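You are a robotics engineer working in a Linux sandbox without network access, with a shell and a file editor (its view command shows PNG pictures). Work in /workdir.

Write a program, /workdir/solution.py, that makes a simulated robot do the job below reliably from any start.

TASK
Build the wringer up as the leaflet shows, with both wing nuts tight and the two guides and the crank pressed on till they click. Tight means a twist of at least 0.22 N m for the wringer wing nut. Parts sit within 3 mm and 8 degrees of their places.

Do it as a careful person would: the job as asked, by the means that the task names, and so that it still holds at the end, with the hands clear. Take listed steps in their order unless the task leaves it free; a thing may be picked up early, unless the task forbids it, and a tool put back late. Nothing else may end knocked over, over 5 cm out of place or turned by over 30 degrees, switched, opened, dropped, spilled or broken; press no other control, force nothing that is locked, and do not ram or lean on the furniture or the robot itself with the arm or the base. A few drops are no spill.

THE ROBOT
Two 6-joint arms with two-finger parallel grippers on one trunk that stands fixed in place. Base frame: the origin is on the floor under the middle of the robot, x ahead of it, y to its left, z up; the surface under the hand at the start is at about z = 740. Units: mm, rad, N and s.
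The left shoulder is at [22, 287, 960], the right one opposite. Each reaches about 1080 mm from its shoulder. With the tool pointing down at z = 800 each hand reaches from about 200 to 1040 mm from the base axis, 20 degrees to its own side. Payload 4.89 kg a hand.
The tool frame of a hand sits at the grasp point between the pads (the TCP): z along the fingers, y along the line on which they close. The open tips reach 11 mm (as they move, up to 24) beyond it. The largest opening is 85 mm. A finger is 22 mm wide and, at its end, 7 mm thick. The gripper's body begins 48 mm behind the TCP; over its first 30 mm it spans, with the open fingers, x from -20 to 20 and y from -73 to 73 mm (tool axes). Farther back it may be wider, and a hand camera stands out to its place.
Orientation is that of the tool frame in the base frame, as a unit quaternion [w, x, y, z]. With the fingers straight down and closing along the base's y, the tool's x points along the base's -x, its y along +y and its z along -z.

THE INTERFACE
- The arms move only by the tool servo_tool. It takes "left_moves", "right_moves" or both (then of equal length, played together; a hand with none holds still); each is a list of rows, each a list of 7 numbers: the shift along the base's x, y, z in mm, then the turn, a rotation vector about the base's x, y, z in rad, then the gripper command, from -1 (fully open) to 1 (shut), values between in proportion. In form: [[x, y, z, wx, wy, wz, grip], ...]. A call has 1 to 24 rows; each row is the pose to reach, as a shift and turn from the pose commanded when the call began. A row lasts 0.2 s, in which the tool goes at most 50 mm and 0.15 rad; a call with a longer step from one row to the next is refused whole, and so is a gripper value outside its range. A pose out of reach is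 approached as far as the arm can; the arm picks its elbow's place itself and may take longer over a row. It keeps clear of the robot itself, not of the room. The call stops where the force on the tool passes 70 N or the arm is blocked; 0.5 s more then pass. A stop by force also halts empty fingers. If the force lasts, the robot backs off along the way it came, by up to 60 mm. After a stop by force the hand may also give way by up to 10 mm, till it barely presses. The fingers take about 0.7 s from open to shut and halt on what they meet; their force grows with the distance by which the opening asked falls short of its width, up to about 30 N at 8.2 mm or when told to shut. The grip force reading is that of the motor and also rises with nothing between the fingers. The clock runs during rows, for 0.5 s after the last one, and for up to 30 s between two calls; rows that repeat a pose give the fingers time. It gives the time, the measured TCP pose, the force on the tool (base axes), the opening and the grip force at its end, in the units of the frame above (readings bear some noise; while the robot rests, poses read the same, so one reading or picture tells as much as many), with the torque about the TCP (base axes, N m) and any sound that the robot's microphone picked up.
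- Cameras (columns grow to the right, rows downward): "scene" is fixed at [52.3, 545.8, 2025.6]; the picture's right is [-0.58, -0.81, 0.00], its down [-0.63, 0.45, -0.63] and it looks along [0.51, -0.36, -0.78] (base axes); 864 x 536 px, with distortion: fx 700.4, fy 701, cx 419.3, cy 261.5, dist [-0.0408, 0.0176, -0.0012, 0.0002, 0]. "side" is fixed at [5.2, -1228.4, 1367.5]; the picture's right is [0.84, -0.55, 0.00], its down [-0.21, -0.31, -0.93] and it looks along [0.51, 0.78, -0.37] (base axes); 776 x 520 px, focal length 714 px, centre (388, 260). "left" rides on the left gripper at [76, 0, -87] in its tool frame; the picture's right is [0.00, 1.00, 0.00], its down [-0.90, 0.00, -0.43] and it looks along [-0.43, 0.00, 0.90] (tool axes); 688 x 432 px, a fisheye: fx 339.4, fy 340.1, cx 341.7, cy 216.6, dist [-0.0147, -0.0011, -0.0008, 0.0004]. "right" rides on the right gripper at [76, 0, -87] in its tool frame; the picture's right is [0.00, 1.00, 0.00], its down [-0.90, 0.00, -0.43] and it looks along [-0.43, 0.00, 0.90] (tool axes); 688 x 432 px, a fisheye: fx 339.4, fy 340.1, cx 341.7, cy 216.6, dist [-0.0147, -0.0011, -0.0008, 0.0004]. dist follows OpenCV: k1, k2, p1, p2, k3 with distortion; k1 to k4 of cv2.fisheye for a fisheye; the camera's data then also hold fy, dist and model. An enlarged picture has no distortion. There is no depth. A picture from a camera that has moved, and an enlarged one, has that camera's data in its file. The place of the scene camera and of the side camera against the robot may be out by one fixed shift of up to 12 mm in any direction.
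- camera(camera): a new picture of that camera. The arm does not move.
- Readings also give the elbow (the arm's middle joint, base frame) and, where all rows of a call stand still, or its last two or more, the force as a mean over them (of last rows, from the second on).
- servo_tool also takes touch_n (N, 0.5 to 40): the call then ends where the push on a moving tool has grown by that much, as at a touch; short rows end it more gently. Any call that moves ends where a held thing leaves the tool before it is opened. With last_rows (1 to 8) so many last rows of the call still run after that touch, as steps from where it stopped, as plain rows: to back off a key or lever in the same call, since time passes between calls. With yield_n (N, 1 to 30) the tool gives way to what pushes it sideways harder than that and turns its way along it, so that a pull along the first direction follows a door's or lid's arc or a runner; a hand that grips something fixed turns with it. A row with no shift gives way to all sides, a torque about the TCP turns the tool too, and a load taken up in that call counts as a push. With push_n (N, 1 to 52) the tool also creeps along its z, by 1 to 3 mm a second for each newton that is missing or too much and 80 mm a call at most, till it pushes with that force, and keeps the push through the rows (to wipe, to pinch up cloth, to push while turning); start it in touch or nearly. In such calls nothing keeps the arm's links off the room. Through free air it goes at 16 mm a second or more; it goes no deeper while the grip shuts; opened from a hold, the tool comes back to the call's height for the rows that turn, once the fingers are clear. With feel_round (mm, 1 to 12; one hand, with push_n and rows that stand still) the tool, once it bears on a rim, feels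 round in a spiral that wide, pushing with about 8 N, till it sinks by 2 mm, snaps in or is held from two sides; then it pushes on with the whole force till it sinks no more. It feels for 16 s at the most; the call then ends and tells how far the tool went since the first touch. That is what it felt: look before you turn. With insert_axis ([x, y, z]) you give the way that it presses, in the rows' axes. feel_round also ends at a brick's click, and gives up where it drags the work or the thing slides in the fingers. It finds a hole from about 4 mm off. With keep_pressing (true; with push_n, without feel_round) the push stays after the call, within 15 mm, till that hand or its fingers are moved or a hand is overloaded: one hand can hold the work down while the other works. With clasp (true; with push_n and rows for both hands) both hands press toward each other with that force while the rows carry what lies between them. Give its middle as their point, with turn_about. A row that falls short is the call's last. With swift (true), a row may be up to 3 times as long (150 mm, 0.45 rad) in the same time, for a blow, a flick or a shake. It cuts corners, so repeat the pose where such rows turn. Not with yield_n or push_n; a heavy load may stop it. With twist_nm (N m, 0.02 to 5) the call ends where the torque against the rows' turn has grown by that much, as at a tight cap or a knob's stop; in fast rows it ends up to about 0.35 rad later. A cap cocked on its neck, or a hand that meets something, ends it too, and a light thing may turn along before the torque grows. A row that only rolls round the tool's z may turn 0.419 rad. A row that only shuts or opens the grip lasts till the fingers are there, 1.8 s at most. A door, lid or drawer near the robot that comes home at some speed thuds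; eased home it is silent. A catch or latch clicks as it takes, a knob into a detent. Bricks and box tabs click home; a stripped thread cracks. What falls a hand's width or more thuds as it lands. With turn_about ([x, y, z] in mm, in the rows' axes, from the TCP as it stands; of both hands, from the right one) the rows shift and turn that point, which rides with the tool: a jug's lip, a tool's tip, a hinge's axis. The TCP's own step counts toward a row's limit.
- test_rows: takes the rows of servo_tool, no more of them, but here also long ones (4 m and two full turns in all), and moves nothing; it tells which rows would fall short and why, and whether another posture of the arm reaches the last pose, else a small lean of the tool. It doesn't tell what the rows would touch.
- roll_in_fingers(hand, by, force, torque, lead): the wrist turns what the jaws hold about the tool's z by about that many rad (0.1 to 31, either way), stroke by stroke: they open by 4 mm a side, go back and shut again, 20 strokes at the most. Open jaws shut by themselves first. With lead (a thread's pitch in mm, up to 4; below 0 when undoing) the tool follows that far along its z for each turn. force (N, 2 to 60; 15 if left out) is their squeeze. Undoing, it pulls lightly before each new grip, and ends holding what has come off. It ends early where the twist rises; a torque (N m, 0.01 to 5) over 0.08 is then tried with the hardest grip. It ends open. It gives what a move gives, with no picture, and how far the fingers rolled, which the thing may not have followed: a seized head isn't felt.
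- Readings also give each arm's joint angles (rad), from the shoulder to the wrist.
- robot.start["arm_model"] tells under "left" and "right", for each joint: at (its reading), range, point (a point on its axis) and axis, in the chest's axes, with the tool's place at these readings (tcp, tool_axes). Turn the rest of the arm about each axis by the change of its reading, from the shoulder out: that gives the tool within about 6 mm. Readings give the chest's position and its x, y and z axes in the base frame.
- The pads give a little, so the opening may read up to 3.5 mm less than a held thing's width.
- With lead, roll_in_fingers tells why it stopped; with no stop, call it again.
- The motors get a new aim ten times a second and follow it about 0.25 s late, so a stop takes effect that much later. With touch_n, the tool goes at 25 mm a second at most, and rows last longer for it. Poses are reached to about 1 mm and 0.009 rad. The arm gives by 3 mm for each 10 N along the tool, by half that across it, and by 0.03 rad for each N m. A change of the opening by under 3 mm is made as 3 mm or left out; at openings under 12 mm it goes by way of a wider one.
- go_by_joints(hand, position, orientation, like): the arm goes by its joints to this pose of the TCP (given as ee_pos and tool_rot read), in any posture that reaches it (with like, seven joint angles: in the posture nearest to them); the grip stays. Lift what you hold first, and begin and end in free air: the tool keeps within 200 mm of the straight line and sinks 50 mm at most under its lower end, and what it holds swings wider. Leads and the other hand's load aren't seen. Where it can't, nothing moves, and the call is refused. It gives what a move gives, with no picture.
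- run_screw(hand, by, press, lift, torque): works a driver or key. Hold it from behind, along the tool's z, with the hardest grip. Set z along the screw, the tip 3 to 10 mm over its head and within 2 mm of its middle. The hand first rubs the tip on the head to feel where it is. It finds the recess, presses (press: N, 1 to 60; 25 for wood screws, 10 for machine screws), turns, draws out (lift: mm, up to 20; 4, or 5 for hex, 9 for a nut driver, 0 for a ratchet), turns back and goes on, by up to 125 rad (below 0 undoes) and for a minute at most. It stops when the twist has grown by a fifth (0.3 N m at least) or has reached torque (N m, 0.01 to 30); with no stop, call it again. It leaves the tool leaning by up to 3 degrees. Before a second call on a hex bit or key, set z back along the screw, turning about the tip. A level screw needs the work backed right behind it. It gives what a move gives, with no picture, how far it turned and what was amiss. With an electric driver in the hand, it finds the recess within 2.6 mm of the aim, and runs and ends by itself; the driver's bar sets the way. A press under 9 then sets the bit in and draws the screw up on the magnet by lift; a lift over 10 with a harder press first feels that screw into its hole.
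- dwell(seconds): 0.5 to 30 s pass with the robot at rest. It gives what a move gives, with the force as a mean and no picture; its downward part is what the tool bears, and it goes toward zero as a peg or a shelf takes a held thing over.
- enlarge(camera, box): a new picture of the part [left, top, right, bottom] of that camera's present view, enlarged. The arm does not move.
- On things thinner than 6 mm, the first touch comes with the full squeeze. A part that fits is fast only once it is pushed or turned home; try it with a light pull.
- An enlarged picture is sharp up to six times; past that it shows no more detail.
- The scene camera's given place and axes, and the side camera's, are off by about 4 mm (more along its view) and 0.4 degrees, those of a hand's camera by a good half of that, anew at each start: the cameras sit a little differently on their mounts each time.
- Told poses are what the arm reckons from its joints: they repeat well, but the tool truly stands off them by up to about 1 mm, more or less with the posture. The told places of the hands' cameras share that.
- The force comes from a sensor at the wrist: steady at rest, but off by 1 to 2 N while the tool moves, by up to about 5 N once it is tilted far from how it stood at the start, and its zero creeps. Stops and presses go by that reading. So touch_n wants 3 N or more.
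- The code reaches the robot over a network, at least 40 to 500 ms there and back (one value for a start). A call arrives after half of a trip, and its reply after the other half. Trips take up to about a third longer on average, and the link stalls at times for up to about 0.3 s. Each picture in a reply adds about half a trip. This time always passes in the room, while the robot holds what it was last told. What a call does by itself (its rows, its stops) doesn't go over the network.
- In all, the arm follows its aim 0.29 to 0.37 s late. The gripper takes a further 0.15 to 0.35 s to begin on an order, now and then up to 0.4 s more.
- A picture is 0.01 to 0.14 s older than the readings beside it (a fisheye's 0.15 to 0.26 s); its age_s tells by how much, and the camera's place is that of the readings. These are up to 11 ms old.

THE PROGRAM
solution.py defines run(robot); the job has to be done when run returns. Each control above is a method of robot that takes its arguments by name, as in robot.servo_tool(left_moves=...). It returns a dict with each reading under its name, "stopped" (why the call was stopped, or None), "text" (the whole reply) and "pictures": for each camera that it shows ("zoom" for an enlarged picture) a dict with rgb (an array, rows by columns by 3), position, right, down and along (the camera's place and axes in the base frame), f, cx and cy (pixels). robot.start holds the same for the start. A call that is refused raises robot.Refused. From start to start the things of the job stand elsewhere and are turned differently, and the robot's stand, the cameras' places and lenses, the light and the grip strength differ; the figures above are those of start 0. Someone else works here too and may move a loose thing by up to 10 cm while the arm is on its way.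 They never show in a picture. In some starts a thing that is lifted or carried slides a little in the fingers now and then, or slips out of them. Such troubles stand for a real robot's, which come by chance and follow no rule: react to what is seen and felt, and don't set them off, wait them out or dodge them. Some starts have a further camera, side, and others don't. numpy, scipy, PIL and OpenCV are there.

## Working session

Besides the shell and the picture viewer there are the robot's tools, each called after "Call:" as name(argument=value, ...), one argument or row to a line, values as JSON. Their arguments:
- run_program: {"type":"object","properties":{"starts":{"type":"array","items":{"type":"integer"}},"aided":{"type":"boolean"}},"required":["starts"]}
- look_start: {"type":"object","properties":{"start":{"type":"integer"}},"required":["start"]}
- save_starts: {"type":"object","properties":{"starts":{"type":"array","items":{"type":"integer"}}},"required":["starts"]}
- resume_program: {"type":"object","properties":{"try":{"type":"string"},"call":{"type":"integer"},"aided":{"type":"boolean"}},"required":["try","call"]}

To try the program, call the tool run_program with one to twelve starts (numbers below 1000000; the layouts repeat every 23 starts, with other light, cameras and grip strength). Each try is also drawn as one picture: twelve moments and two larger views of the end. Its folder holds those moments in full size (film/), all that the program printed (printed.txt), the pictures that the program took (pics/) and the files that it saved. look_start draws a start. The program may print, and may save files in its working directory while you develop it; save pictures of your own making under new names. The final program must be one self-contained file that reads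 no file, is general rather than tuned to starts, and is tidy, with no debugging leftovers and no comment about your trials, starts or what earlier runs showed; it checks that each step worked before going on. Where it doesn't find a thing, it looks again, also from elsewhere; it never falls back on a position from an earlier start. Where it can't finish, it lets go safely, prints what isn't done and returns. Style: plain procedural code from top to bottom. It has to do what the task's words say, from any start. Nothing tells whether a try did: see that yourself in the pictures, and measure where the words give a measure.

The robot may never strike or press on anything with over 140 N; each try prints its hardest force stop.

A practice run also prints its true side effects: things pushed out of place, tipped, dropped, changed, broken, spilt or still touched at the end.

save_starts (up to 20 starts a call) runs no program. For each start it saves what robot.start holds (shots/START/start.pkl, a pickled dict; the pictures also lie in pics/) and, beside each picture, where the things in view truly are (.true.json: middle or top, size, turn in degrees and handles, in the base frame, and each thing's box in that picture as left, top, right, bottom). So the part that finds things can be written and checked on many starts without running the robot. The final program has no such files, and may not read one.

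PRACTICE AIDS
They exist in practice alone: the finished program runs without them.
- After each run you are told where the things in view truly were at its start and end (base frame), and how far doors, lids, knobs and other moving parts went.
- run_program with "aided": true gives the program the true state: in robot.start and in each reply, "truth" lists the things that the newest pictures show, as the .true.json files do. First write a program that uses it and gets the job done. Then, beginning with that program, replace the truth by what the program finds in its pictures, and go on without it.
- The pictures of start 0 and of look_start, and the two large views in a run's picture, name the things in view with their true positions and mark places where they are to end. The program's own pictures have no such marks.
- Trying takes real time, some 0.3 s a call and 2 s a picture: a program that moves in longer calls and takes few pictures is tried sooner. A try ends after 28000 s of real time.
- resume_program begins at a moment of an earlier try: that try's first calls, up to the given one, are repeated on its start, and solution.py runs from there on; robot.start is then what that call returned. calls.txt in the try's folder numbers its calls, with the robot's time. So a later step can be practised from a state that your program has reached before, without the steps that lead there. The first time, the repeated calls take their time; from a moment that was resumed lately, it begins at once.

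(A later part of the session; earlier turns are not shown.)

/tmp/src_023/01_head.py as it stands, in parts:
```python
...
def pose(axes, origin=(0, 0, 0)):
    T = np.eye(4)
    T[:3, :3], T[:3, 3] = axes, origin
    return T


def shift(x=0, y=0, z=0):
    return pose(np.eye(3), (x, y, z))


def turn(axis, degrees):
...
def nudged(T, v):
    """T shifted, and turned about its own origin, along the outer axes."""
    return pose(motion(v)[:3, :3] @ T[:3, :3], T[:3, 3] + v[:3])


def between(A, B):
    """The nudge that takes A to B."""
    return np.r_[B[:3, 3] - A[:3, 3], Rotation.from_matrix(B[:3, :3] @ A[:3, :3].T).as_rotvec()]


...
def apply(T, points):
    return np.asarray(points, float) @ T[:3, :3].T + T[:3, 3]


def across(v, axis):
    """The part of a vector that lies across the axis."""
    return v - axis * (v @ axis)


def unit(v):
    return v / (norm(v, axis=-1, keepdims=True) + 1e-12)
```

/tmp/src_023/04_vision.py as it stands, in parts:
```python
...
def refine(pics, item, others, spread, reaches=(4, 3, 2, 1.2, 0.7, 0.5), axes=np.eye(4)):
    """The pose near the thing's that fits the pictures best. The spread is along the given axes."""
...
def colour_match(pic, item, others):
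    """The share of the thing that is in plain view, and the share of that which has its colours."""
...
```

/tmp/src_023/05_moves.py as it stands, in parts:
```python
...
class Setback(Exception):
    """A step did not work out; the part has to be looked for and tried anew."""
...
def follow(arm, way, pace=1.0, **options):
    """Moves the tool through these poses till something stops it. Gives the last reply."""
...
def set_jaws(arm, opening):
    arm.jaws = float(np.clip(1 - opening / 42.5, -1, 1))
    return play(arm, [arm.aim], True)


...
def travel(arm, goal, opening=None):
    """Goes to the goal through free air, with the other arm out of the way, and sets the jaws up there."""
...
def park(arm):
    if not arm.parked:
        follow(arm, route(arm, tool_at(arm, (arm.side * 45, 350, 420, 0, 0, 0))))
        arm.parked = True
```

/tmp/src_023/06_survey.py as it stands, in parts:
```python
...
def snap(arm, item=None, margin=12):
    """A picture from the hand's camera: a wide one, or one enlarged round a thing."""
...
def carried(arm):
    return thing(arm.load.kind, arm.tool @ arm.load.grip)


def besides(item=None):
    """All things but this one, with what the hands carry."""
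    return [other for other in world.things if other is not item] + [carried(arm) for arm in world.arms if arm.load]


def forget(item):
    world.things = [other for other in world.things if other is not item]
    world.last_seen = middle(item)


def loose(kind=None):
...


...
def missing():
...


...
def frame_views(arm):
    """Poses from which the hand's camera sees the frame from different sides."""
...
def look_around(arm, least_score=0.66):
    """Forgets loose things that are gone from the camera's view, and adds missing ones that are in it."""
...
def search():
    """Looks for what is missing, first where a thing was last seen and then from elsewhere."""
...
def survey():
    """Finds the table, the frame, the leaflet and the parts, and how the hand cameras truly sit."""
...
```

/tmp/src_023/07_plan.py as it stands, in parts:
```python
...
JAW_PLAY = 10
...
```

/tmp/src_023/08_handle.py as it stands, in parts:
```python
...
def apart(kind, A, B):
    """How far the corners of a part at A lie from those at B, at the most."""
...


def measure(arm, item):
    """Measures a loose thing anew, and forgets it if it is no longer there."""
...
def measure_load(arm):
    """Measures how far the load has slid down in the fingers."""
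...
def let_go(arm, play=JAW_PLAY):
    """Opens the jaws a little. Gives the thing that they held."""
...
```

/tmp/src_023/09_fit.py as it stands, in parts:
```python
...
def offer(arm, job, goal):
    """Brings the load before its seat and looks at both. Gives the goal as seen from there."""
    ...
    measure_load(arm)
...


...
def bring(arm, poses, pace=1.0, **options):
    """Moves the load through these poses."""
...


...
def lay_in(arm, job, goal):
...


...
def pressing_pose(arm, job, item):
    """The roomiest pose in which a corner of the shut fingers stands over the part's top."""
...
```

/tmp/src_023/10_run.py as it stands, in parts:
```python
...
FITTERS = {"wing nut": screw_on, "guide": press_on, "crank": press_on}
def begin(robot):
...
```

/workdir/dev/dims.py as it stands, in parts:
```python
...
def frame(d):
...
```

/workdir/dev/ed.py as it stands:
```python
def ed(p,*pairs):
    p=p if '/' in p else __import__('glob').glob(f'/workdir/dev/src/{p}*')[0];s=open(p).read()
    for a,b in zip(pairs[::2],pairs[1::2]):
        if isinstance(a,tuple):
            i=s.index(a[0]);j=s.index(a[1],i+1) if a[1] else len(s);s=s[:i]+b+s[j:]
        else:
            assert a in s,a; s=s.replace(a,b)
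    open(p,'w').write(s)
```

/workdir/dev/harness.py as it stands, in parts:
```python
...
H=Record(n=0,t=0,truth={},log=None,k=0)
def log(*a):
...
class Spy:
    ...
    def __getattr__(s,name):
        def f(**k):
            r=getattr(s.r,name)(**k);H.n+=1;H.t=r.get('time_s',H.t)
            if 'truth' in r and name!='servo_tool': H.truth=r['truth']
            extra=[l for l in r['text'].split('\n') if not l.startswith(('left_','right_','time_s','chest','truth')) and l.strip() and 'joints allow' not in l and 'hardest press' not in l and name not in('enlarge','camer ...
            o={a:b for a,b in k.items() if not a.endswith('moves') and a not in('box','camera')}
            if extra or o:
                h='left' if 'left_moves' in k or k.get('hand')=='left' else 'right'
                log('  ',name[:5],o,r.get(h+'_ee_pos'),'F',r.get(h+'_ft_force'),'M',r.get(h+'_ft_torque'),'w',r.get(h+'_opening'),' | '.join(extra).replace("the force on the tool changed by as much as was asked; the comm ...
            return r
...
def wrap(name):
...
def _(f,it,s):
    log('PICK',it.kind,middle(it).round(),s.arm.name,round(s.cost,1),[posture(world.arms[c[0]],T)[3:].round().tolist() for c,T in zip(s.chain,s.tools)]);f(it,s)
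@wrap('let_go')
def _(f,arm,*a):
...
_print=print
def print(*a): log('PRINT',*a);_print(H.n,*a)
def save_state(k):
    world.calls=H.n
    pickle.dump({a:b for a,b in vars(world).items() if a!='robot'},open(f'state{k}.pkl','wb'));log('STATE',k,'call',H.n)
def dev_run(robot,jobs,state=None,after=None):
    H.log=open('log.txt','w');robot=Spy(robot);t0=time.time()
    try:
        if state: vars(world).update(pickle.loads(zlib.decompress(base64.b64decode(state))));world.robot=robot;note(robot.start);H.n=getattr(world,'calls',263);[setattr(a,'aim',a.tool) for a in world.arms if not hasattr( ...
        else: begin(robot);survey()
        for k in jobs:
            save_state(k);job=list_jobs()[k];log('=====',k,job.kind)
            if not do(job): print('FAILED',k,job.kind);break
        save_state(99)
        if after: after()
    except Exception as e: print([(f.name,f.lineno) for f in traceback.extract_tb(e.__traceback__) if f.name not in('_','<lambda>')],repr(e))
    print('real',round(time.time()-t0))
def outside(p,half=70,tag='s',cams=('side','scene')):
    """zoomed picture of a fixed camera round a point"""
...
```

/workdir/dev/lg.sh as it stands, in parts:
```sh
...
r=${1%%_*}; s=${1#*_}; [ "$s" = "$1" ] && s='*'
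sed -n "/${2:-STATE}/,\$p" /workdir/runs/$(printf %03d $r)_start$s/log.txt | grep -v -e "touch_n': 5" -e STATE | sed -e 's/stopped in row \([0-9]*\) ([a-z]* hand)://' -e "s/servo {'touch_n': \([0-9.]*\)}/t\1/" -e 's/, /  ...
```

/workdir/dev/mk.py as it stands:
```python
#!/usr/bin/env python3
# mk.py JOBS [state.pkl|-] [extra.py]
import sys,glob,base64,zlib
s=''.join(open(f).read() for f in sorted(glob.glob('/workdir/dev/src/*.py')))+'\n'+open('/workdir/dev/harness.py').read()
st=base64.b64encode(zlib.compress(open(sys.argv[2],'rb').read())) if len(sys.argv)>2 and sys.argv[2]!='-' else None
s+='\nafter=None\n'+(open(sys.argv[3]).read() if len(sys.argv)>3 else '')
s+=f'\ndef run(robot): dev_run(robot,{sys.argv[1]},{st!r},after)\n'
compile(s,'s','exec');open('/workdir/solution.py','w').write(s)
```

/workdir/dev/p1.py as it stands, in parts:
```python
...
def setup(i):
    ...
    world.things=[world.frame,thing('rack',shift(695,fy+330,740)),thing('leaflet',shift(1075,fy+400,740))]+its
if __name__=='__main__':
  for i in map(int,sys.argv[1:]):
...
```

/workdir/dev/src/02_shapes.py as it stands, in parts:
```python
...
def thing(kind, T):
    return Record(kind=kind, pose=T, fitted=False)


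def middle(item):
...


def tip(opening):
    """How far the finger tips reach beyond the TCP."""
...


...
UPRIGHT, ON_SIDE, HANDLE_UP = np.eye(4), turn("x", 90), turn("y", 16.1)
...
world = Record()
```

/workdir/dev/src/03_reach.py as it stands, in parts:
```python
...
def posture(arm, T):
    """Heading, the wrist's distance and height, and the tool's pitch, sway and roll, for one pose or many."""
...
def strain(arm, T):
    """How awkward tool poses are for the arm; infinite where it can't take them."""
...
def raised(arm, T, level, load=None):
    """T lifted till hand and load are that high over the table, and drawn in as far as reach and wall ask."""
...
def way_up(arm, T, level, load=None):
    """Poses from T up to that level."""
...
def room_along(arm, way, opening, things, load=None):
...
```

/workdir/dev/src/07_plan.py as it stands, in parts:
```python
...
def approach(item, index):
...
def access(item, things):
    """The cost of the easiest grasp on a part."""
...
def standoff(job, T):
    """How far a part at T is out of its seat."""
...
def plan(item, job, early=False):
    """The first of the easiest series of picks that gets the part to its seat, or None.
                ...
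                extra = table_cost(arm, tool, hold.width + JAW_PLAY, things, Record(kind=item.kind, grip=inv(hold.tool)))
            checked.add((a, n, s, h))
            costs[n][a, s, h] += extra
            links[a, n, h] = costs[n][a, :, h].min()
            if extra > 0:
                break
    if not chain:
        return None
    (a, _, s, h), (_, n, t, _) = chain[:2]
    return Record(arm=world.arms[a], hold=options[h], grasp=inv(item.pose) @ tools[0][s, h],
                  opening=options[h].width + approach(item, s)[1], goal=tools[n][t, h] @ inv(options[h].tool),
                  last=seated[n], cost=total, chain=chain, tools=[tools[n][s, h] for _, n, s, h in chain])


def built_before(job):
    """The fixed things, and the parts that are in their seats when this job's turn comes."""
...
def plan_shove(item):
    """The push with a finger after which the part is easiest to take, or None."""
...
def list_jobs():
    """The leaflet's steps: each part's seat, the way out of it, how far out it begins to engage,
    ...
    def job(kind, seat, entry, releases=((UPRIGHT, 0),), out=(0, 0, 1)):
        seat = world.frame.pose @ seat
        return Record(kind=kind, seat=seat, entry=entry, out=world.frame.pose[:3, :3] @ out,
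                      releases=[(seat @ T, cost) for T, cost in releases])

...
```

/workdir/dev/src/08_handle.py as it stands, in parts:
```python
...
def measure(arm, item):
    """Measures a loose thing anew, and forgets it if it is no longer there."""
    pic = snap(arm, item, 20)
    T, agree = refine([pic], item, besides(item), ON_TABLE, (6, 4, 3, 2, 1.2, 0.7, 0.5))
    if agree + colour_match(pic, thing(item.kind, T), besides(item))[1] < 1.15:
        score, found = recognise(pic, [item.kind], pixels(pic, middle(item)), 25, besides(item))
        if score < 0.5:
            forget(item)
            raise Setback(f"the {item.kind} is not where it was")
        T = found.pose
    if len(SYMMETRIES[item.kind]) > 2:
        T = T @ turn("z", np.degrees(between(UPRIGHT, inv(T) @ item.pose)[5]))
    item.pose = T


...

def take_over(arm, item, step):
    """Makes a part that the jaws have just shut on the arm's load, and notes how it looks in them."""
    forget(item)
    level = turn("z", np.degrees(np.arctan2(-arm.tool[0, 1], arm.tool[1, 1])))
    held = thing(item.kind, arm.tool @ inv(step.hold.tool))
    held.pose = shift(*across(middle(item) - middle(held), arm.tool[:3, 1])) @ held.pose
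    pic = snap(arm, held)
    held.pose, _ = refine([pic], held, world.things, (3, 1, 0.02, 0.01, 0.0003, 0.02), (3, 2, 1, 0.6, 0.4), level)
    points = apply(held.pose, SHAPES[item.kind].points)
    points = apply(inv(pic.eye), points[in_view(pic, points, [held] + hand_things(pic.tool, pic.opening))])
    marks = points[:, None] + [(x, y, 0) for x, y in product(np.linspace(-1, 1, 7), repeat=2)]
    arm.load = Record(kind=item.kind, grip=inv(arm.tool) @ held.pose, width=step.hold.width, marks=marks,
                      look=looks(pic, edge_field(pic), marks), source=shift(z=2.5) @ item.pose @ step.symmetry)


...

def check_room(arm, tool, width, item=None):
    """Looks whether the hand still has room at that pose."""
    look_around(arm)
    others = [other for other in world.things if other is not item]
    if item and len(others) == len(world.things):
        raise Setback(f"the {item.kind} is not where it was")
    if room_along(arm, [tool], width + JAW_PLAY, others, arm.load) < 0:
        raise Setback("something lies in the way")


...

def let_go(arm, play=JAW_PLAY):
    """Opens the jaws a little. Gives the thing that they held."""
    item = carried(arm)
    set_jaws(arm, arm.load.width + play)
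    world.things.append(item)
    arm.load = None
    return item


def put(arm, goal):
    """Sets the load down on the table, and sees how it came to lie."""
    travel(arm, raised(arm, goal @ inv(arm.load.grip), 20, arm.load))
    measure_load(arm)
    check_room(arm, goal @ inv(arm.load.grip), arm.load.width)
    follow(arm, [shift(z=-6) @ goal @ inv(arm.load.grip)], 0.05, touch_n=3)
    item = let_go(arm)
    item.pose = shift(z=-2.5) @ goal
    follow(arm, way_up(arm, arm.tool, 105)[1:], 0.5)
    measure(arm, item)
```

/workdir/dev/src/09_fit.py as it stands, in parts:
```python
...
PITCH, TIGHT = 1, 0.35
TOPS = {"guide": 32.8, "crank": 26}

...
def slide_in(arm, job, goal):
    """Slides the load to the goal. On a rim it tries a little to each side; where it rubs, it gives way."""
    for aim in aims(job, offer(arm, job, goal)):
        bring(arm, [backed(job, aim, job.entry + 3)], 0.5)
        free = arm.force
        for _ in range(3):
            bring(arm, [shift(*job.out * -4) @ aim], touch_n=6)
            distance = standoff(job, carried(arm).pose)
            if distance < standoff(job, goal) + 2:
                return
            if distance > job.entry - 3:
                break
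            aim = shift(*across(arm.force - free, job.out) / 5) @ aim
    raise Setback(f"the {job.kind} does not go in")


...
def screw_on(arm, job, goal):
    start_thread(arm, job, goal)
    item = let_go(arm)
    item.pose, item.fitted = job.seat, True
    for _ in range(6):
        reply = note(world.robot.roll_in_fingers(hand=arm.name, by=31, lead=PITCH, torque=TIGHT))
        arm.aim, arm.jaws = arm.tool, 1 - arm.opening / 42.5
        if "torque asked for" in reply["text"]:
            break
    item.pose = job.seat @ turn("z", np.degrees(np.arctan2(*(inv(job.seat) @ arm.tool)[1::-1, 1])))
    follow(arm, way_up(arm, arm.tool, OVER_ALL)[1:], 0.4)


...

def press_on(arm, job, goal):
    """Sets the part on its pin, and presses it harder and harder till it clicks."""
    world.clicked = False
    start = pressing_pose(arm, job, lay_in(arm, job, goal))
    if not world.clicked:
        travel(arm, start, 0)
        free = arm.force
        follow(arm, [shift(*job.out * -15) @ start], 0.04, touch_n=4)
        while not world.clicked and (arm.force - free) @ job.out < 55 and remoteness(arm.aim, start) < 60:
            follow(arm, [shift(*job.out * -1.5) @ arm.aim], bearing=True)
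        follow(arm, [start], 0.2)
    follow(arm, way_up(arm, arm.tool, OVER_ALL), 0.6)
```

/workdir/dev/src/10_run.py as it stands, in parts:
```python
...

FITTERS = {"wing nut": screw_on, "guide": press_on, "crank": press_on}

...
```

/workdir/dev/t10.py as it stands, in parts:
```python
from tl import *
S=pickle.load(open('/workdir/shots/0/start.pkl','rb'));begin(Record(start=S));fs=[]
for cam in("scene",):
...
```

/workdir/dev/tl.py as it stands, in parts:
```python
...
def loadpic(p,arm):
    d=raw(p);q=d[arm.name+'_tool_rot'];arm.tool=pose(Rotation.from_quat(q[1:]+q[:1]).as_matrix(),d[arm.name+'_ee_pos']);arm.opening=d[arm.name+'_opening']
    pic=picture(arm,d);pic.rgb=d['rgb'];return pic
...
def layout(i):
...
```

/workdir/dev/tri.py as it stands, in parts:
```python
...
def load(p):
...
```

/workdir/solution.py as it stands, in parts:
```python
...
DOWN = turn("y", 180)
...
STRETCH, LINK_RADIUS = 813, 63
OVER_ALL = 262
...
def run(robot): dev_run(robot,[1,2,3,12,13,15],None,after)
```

```bash
cd /workdir; grep -h "roll_" runs/019_start52/log.txt runs/018_start52/log.txt | sed -e "s/{'hand.*torque': [0-9.]*}//" | cut -c1-330 | head -12; cd dev; python3 - <<'EOF'
from tl import *
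print({(t['name'][-6:],t['centre'][2]) for i in range(20) for t in layout(i)})
for i in (0,1,5,8,13):
    S=pickle.load(open(f'/workdir/shots/{i}/start.pkl','rb'));print(S['chest position'],S['arm_model']['left']['point'][0],S['left_ee_pos'],S['right_ee_pos'])
EOF
cat e8.py | head -50
```

```text
[325 656]    roll_  [827.5, -31.6, 985.4] F [0.4, 0.7, 0.7] M [-0.11, 0.05, -0.01] w 50.4 fingers rolled: 16.406 | strokes: 6
[326 724]    roll_  [826.9, -31.9, 984.2] F [0.5, 0.6, 0.6] M [-0.09, 0.09, -0.01] w 50.4 fingers rolled: 15.708 | strokes: 6
[327 774]    roll_  [827.7, -31.8, 981.6] F [0.4, 0.5, 0.9] M [-0.09, 0.08, -0.01] w 14.4 fingers rolled: 3.473 | strokes: 4 | stopped: the grip shut on nothing
[328 800]    roll_  [828.3, -30.1, 981.6] F [0.5, 1.0, 0.4] M [-0.14, 0.07, -0.01] w 22.8 fingers rolled: 2.426 | strokes: 3 | stopped: the twist at the wrist rose to the torque asked for
[386 975]    roll_  [873.5, -269.5, 988.6] F [0.8, 0.2, 0.6] M [-0.05, 0.11, -0.01] w 50.8 fingers rolled: 16.232 | strokes: 6
[387 1041]    roll_  [873.3, -269.4, 986.7] F [0.5, 0.7, 0.5] M [-0.1, 0.09, -0.01] w 50.8 fingers rolled: 15.708 | strokes: 6
[388 1082]    roll_  [874.6, -267.9, 983.5] F [0.6, 0.1, 1.1] M [-0.09, 0.15, 0.16] w 14.8 fingers rolled: 3.91 | strokes: 3 | stopped: the grip shut on nothing
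[389 1095]    roll_  [874.6, -268.3, 983.4] F [0.9, 0.3, 0.8] M [-0.04, 0.15, -0.01] w 22.8 fingers rolled: 0.0 | strokes: 2 | stopped: the twist at the wrist rose to the torque asked for
[145 316]    roll_  [827.6, -31.6, 986.8] F [0.6, 0.4, 0.0] M [-0.07, 0.09, 0.02] w 50.4 fingers rolled: 16.406 | strokes: 6
[146 382]    roll_  [827.5, -31.7, 985.1] F [0.8, 0.8, -0.6] M [-0.1, 0.11, -0.01] w 50.4 fingers rolled: 15.708 | strokes: 6
[147 432]    roll_  [827.5, -32.2, 982.5] F [1.0, 1.5, 0.2] M [-0.16, 0.15, 0.0] w 14.4 fingers rolled: 3.456 | strokes: 4 | stopped: the grip shut on nothing
[148 449]    roll_  [827.6, -32.3, 982.7] F [1.2, 0.4, -0.2] M [-0.05, 0.17, -0.01] w 22.8 fingers rolled: 1.815 | strokes: 3 | stopped: the twist at the wrist rose to the torque asked for
{('p yoke', 746.0), (' board', 746.0), ('spring', 756.0), (' block', 768.0), ('ng nut', 748.0), (' guide', 751.0), ('roller', 766.0), ('trough', 752.0), (' crank', 753.0), (' block', 760.0)}
[0.0, 0.0, 960.0] [60.0, 420.0, 0.0] [541.6, 143.9, 1135.1] [594.8, -427.7, 1121.3]
[-0.1, -0.1, 960.0] [60.0, 420.0, 0.0] [461.9, 108.2, 1191.5] [463.6, -314.8, 1117.1]
[-0.0, -0.1, 960.1] [60.0, 420.0, 0.0] [471.4, 53.4, 1179.4] [612.1, -419.5, 1164.4]
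[0.0, -0.1, 960.1] [60.0, 420.0, 0.0] [526.1, 584.5, 1185.0] [387.9, -17.7, 1181.0]
[0.1, 0.1, 960.1] [60.0, 420.0, 0.0] [539.3, 152.3, 1161.1] [448.3, -336.9, 1145.2]
def board_test(arm,job,goal):
    slide_in(arm,job,goal);p=job.seat[:3,3]+[0,0,30]
    log('standoff',standoff(job,carried(arm).pose),arm.force,arm.torque);outside(p);tru('board')
    it=let_go(arm,14);it.pose,it.fitted=job.seat,True;outside(p);tru('board')
    follow(arm,[arm.aim@shift(z=-60)],.4);outside(p);tru('board');draw(snap(arm,it),[it],world.things,'b')
FITTERS['feed board']=board_test
def press_test(arm,job,goal):
    p=job.seat[:3,3]+job.out*20;w=job.kind
    for aim in aims(job,offer(arm,job,goal)):
        bring(arm,[backed(job,aim,job.entry+3)]*3);free=arm.force
        bring(arm,[backed(job,aim,-4)],.04,touch_n=4);d=standoff(job,carried(arm).pose);log('touch at',round(d,1));outside(p,50);tru(w)
        if d<job.entry-1.5: break
    for k in range(25):
        r=follow(arm,[shift(*job.out*-1.2)@arm.aim],bearing=True)
        log('press',(inv(job.seat)@carried(arm).pose)[:3,3].round(1),'F',arm.force-free,'M',arm.torque,'w',arm.opening,[k for k in r if not k.startswith(('left','right','chest'))] if 'click' in r['text'] else '')
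        if 'click' in r['text'] or (arm.force-free)@job.out>52 or standoff(job,carried(arm).pose)<-3: break
    outside(p,50);tru(w)
    follow(arm,[arm.tool],bearing=True)
    it=let_go(arm,8);it.pose,it.fitted=job.seat,True;outside(p,50);tru(w)
    follow(arm,[arm.aim@shift(z=-50)],.4);outside(p);tru(w);draw(snap(arm,it),[it],world.things,'b')
    world.robot.dwell(seconds=3);outside(p,100);tru(w);tru('cream')
FITTERS['guide']=FITTERS['crank']=press_test
def nut_check(arm,job,goal):
    screw_on(arm,job,goal);it=world.things[-1];p=job.seat[:3,3]
    outside(p,40);t=min([t for t in H.truth if 'nut' in t['name']],key=lambda t:norm(t['centre']-p));log(t['centre'],t['yaw'])
    set_jaws(arm,26);T=arm.aim
    a=(t['yaw']+90-np.degrees(np.arctan2(T[1,1],T[0,1]))+90)%180-90;T=T@turn('z',-a)
    if posture(arm,T)[5]<-60 or posture(arm,T)[5]>160: T=T@turn('z',180)
    T[:3,3]=p+[0,0,4]-24.3*T[:3,2]
    travel(arm,shift(z=25)@T);follow(arm,[T],touch_n=5);set_jaws(arm,19);m0=arm.torque[2]
    follow(arm,[arm.aim@turn('z',60)],.2,twist_nm=.08)
    for k in range(12):
        follow(arm,[arm.aim@turn('z',1.5)]*3,bearing=True);outside(p,40,'x');t=min([t for t in H.truth if 'nut' in t['name']],key=lambda t:norm(t['centre']-p))
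        log('twist',posture(arm,arm.tool)[5].round(1),round(arm.torque[2]-m0,2),arm.force,arm.opening,t['yaw'])
        if arm.torque[2]-m0>.42: break
    follow(arm,[arm.aim@turn('z',-12)]);set_jaws(arm,26);follow(arm,way_up(arm,arm.tool,OVER_ALL)[1:],.4)
FITTERS['wing nut']=nut_check
```

```bash
cd /workdir/dev; python3 - <<'EOF'
from ed import ed
ed('02','return Record(kind=kind, pose=T, fitted=False)','return Record(kind=kind, pose=T, fitted=False, judged=False)')
ed('07','''    (a, _, s, h), (_, n, t, _) = chain[:2]
''','''    (a, _, s, h), (_, n, t, _) = chain[:2]
    skew, play, _ = approach(item, s)
    if skew and seated[n]:
        return plan(item, job, True)
''','options[h].width + approach(item, s)[1]','options[h].width + play',
'return Record(kind=kind, seat=seat, entry=entry,','return Record(kind=kind, seat=seat, entry=entry, done=False,')
ed('08','''    pic = snap(arm, item, 20)
''','''    pic = snap(arm, item, 20)
    if colour_match(pic, item, besides(item))[0] < 0.25:
        return
''',
('def take_over(','    points = apply(held.pose'),
'''def take_over(arm, item, step):
    """Makes a part that the jaws have just shut on the arm's load, and notes how it looks in them."""
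    forget(item)
    level = turn("z", np.degrees(np.arctan2(-arm.tool[0, 1], arm.tool[1, 1])))
    source = item.pose @ step.grasp @ inv(step.hold.tool)
    held = thing(item.kind, arm.tool @ inv(step.hold.tool))
    held.pose = shift(*across(middle(thing(item.kind, source)) - middle(held), arm.tool[:3, 1])) @ held.pose
    pic = snap(arm, held)
    reaches = (6, 4, 3, 2, 1, 0.6, 0.4)[0 if apart(item.kind, source, item.pose) > 1 else 2:]
    held.pose, _ = refine([pic], held, world.things, (3, 1, 0.02, 0.01, 0.0003, 0.02), reaches, level)
''',
'source=shift(z=2.5) @ item.pose @ step.symmetry)','source=shift(z=2.5) @ source)',
('def check_room(','def let_go('),
'''def check_room(arm, tool, opening, item=None):
    """Makes sure that the hand can still come down to that pose."""
    others = [other for other in world.things if other is not item]
    if item and len(others) == len(world.things):
        raise Setback(f"the {item.kind} is not where it was")
    if np.hypot(*posture(arm, tool)[1:3]) > STRETCH + 1:
        raise Setback("the place is out of reach")
    if room_along(arm, way_up(arm, tool, 105), opening, others, arm.load) < 0.7:
        raise Setback("something lies in the way")


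def come_down(item, step):
    """Brings the empty hand to its pose at the part, and measures the part on the way."""
    arm, planned = step.arm, item.pose
    travel(arm, raised(arm, planned @ step.grasp, 105), step.opening)
    look_around(arm)
    check_room(arm, planned @ step.grasp, step.opening, item)
    for short in (4, 0):
        measure(arm, item)
        if apart(item.kind, planned, item.pose) > 7:
            raise Setback(f"the {item.kind} lies otherwise than planned for")
        if short:
            check_room(arm, item.pose @ step.grasp, step.opening, item)
        goal = shift(z=short) @ item.pose @ step.grasp
        follow(arm, way_up(arm, goal, 105)[::-1] if short else [goal], touch_n=5)
        if norm(between(arm.tool, goal)[:3]) > 3:
            raise Setback(f"the fingers met something on the way to the {item.kind}")


def shove(item, step):
    """Pushes a part over the table to where it can be taken."""
    come_down(item, step)
    follow(step.arm, [shift(*step.stroke) @ step.arm.aim], 0.1, touch_n=6)
    forget(item)
    follow(step.arm, [shift(*unit(step.stroke) * -8) @ step.arm.aim], 0.2)


def pick(item, step):
    arm = step.arm
    come_down(item, step)
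    set_jaws(arm, 0)
    if not -5 < arm.opening - step.hold.width < 2.5:
        set_jaws(arm, step.opening)
        raise Setback(f"the fingers did not get the {item.kind}")
    take_over(arm, item, step)
    if stopped := follow(arm, way_up(arm, arm.tool, 60, arm.load)[1:], 0.4)["stopped"]:
        raise Setback(stopped)


''',
('def put(',''),
'''def set_down(arm, goal):
    """Lowers the load till it touches the table, lets go, and sees how it came to lie."""
    follow(arm, [shift(z=-6) @ goal @ inv(arm.load.grip)], 0.05, touch_n=3)
    item = let_go(arm)
    item.pose = shift(z=-2.5) @ goal
    follow(arm, way_up(arm, arm.tool, 105)[1:], 0.5)
    measure(arm, item)


def put(arm, goal):
    travel(arm, raised(arm, goal @ inv(arm.load.grip), 20, arm.load))
    measure_load(arm)
    look_around(arm)
    check_room(arm, goal @ inv(arm.load.grip), arm.load.width + JAW_PLAY)
    set_down(arm, goal)


def put_back(arm):
    """Sets a load down where it came from."""
    travel(arm, raised(arm, arm.load.source @ inv(arm.load.grip), 40, arm.load))
    set_down(arm, arm.load.source)


''')
ed('09','TOPS = {"guide": 32.8, "crank": 26}','''TOPS = {"feed board": 12, "guide": 32.8, "crank": 26}
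CRANK_SAG = 9''',
'''            bring(arm, [shift(*job.out * -4) @ aim], touch_n=6)
            distance = standoff(job, carried(arm).pose)
            if distance < standoff(job, goal) + 2:
                return
''','''            bring(arm, [shift(*job.out * -push) @ aim], touch_n=push)
            if standoff(job, carried(arm).pose) > standoff(job, goal) + 2:
                measure_load(arm)
            distance = standoff(job, carried(arm).pose)
            if distance <= standoff(job, goal) + 2:
                return
''',
'''gives way."""
''','''gives way."""
    push = 10 if job.kind == "crank" else 6
''',
'[shift(*job.out * -push) @ aim]','[shift(*job.out * (2 - push)) @ aim]',
'''    item.pose = job.seat @ turn("z", np.degrees(np.arctan2(*(inv(job.seat) @ arm.tool)[1::-1, 1])))
''','''    world.things.append(thing("wings", job.seat))
''',
('def press_on(',''),
'''def press(arm, job, item, force):
    """Presses on the part with shut fingers, harder and harder till it clicks. Gives how far it stands out.

    A crank that is let go sags on its axle, so the fingers meet it low and rub it up straight.
    """
    start = pressing_pose(arm, job, item)
    sag = CRANK_SAG if job.kind == "crank" else 0
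    travel(arm, shift(*job.out * 1.5 * sag) @ shift(z=-sag) @ start, 0)
    free = arm.force
    follow(arm, [shift(*job.out * -15) @ shift(z=-sag) @ start], 0.04, touch_n=4)
    for _ in range(sag // 3):
        follow(arm, [shift(*job.out * -2.7) @ shift(z=3.2) @ arm.aim], 0.03, bearing=True)
    while not world.clicked and (arm.force - free) @ job.out < force and between(arm.tool, start)[:3] @ job.out < 15:
        follow(arm, [shift(*job.out * -1.5) @ arm.aim], bearing=True)
    proud = 10 - between(arm.tool, start)[:3] @ job.out
    follow(arm, [shift(*job.out * 1.5 * sag) @ start], 0.2)
    follow(arm, way_up(arm, arm.tool, OVER_ALL), 0.6)
    return proud


def lay_and_press(arm, job, goal):
    world.clicked = False
    print("proud", press(arm, job, lay_in(arm, job, goal), 6))


def press_on(arm, job, goal):
    world.clicked = False
    item = lay_in(arm, job, goal)
    for _ in range(2):
        if not world.clicked:
            print("proud", press(arm, job, item, 55), world.clicked)


''')
ed('10','"guide": press_on,','"feed board": lay_and_press, "guide": press_on,',
('def do(',''),
'''def advance(item, job, early=False):
    """Brings a part one step nearer to its seat. With early, it stays on the table."""
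    cost = access(item, besides(item))
    step = plan(item, job, early) if cost < np.inf else None
    push = plan_shove(item) if cost > 9 or not step else None
    if push and (not step or push.cost + 4 < cost):
        shove(item, push)
    elif not step:
        raise Setback(f"there is no way to take the {item.kind} to its place")
    elif step.last:
        pick(item, step)
        FITTERS.get(job.kind, lay_in)(step.arm, job, step.goal)
        job.done = True
    else:
        pick(item, step)
        put(step.arm, step.goal)


def hemmed_in():
    """A loose part that will be much harder to take when its turn comes, with its job."""
    for item in loose():
        if not item.judged:
            job = [job for job in world.jobs if job.kind == item.kind][-1]
            later = access(item, built_before(job))
            if later > 9 and not any(job.done for job in world.jobs) or later > 3 and later > access(item, besides(item)) + 2:
                return item, job
            item.judged = True
    return None, None


def do(job):
    """Works at a job till it is done, or has gone wrong too often."""
    for attempt in range(24):
        try:
            for arm in world.arms:
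                if arm.load:
                    put_back(arm)
            if missing():
                search()
            item, later_job = hemmed_in() if attempt < 12 else (None, None)
            if item:
                advance(item, later_job, True)
            elif loose(job.kind):
                advance(min(loose(job.kind), key=lambda item: access(item, besides(item))), job)
            else:
                return False
        except Setback as setback:
            print(setback)
        if job.done:
            return True
''',
'if later > 9 and not any(job.done for job in world.jobs) or later > 3 and later > access(item, besides(item)) + 2:','if later == np.inf or later > 3 and later > access(item, besides(item)) + 2:')
ed('/workdir/dev/harness.py',"else: begin(robot);survey()\n","else: begin(robot);survey()\n        world.jobs=list_jobs()\n","job=list_jobs()[k]","job=world.jobs[k]",
"print('FAILED',k,job.kind);break\n","print('FAILED',k,job.kind);break\n            if each: each(k)\n",
"def save_state","each=None\ndef save_state",
"s.arm.name,round(s.cost,1),","s.arm.name,round(s.cost,1),'k',approach(it,s.chain[0][2])[0],",
"@wrap('let_go')","""@wrap('shove')
def _(f,it,s):
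    log('SHOVE',it.kind,middle(it).round(),s.arm.name,round(s.cost,1),s.stroke.round(),s.opening,'to',middle(thing(it.kind,s.result)).round());f(it,s)
@wrap('let_go')""",
"    log('   '","    log('  '") if False else None
ed('/workdir/dev/harness.py',"else: begin(robot);survey()\n","else: begin(robot);survey()\n        world.jobs=list_jobs()\n","job=list_jobs()[k]","job=world.jobs[k]",
"print('FAILED',k,job.kind);break\n","print('FAILED',k,job.kind);break\n            if each: each(k)\n",
"def save_state","each=None\ndef save_state",
"s.arm.name,round(s.cost,1),","s.arm.name,round(s.cost,1),'k',approach(it,s.chain[0][2])[0],",
"@wrap('let_go')","""@wrap('shove')
def _(f,it,s):
    log('SHOVE',it.kind,middle(it).round(),s.arm.name,round(s.cost,1),s.stroke.round(),s.opening,'to',middle(thing(it.kind,s.result)).round());f(it,s)
@wrap('let_go')""",
"def print(*a): log('PRINT',*a);_print(H.n,*a)","def print(*a):\n    log('PRINT',*a)\n    if not isinstance(a[0],Setback) and a[0]!='proud': _print(H.n,*a)")
EOF
cat > e12.py <<'EOF'
def each(k):
    """seat pictures: this job (fitted) and the next (empty)"""
    arm=[a for a in world.arms if not a.parked][0]
    for j in (k,k+1)[:16-k]:
        job=world.jobs[j];it=thing(job.kind,job.seat)
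        if j==k: snap(arm,it);log('SEATPIC',j,1)
    for T in frame_views(arm)[1:4:2]:
        travel(arm,T,85)
        for j in (k,k+1)[:16-k]: snap(arm,thing(world.jobs[j].kind,world.jobs[j].seat));log('SEATPIC',j,int(j==k))
def after():
    for job in world.jobs[10:12]:
        if not job.done: continue
        p=job.seat[:3,3];arm=min(world.arms,key=lambda a:norm(a.base-p))
        def nut(): outside(p,40,'x');return min([t for t in H.truth if 'nut' in t['name']],key=lambda t:norm(t['centre']-p))
        for a in world.arms: park(a)
        t=nut();o=[]
        C=[shift(*p)@turn('z',t['yaw']+a)@shift(16.8,1.6+5,7)@turn('z',-12)@shift(5)@turn('z',b)@DOWN@shift(0,0,-tip(0)) for a in (0,180) for b in (0,180)]
        D=[(turn('z',t['yaw']+a))[:3,1]*-1 for a in (0,0,180,180)]
        T,d=min(zip(C,D),key=lambda e:strain(arm,e[0]));T=shift(*d*-7)@T
        if strain(arm,T)>99: continue
        travel(arm,shift(z=30)@T,0);follow(arm,[T],touch_n=5);free=arm.force;follow(arm,[shift(*d*12)@T],.04,touch_n=4)
        for k in range(14):
            follow(arm,[shift(*d*.7)@arm.aim]*2,bearing=True);F=(free-arm.force)@d;snap(arm,thing('wing nut',job.seat));y=min([t for t in H.truth if 'nut' in t['name']],key=lambda t:norm(t['centre']-p))['yaw']
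            o.append(f'{F*.0168:.2f}:{y-t["yaw"]:.0f}')
            if F>24: break
        log('TWIST',*o);follow(arm,[T],.2)
EOF
./mk.py 'range(16)' - e12.py
```

```text
(no output)
```

```bash
cd /workdir/dev; cat > dry.py <<'EOF'
# kinematic dry run with mocked vision: dry.py LAYOUT [fault rate]
import sys
exec(open('tl.py').read());exec(open('p1.py').read().split("if __name__")[0].replace('from tl import *',''))
rng=np.random.default_rng(int(sys.argv[3]) if len(sys.argv)>3 else 0);P=float(sys.argv[2]) if len(sys.argv)>2 else 0
fault=lambda:rng.random()<P
M=Record(width=0,gone=[],n=0,pressing=0)
class Fake:
    class Refused(Exception): pass
    start=pickle.load(open('/workdir/shots/0/start.pkl','rb'))
    def reply(s,text='',stopped=None):
        r=dict(text=text,stopped=stopped);M.n+=1
        for a in world.arms:
            q=Rotation.from_matrix(a.tool[:3,:3]).as_quat();r|={a.name+'_ee_pos':a.tool[:3,3],a.name+'_tool_rot':np.roll(q,1),a.name+'_opening':a.opening,a.name+'_ft_force':[0,0,0],a.name+'_ft_torque':[0,0,0]}
        return r
    def servo_tool(s,left_moves=None,right_moves=None,**k):
        arm=world.arms[left_moves is None];rows=np.array(left_moves or right_moves);d=np.diff(np.vstack([np.zeros(7),rows]),axis=0)
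        assert len(rows)<=24 and norm(d[:,:3],axis=1).max()<50,rows
        arm.tool=nudged(arm.tool,rows[-1,:6]);arm.opening=max(42.5*(1-rows[-1,6]),M.width if arm.opening>2 else 0)
        if rows[-1,6]<1 and len(rows)==1 and not rows[0,:3].any(): M.width=0;arm.opening=42.5*(1-rows[-1,6])
        if np.hypot(*posture(arm,arm.tool)[1:3])>817: print('  OVERREACH',posture(arm,arm.tool))
        if arm.load and rng.random()<P/10: arm.opening=M.width=0;M.gone.append(thing(arm.load.kind,shift(z=-2.5)@arm.load.source))
        f=sys._getframe(3).f_code.co_name
        return s.reply('heard: snap' if f=='press' and len(rows)==1 and not fault() else '')
    def roll_in_fingers(s,**k): return s.reply('fingers rolled: 36.0\nstopped: torque asked for','the twist at the wrist rose to the torque asked for')|{'fingers rolled':36}
def snap(*a): return None
def look_around(*a): world.things+=M.gone;M.gone=[]
def measure(arm,it):
    if fault(): forget(it);M.gone.append(thing(it.kind,it.pose));raise Setback('gone')
def measure_load(arm):
    if fault(): raise Setback('bad load')
def sight_frame(arm): return UPRIGHT
def take_over(arm,item,step): forget(item);arm.load=Record(kind=item.kind,grip=inv(step.hold.tool),width=step.hold.width,source=shift(z=2.5)@item.pose@step.grasp@inv(step.hold.tool))
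_pick,_shove,_thread=pick,shove,start_thread
def pick(it,s):
    print('pick',it.kind,round(s.cost,1),s.last);global come_down;c=come_down
    def come_down(*a): c(*a);M.width=s.hold.width
    try: _pick(it,s)
    finally: come_down=c
def shove(it,s): print('shove',it.kind);_shove(it,s);M.gone.append(thing(it.kind,s.result))
def start_thread(arm,job,goal): offer(arm,job,goal);bring(arm,[goal])
def survey(): setup(int(sys.argv[1]));world.surveyed=True;[setattr(a,'frame',world.frame.pose) for a in world.arms]
def seen_in_seat(*a): return bool([t for t in world.things if t.fitted and t.pose is a[-1].seat])
if 'run' in globals(): run(Fake())
else:
    begin(Fake());survey();world.jobs=list_jobs()
    for job in world.jobs: assert do(job)
print(M.n,'calls')
EOF
time python3 dry.py 15 | tr '\n' ';'
```

```text
shove wing nut;pick trough 0.4 True;pick axle block 3.7 True;pick axle block 3.5 True;pick cream roller 1.1 True;pick red roller 1.1 True;pick pressure block 1.5 True;pick pressure block 1.5 True;pick spring 1.0 True;pick spring 1.2 True;pick yoke 1.4 True;pick wing nut 6.5 False;pick wing nut 3.1 False;pick wing nut 0.4 True;pick wing nut 6.3 False;pick wing nut 2.8 False;pick wing nut 0.1 True;pick feed board 9.8 False;pick feed board 5.6 True;proud -5.0;pick guide 3.3 False;pick guide 5.5 False;pick guide 3.3 False;pick guide 0.4 True;proud -5.0 False;proud -5.0 False;pick guide 0.4 True;proud -5.0 False;proud -5.0 False;pick crank 7.2 False;pick crank 1.2 True;proud -13.099999999999966 False;proud -13.099999999999966 False;372 calls;
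real	0m48.697s
user	0m48.822s
sys	0m0.183s
```

```bash
cd /workdir
(nohup sh -c 'for i in $(seq 60); do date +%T; free -m | sed -n 2p; ps -eo rss,pcpu,comm --sort=-rss | sed -n 2,4p; sleep 60; done' > /tmp/mon.txt 2>&1 &)
```

```text
(no output)
```

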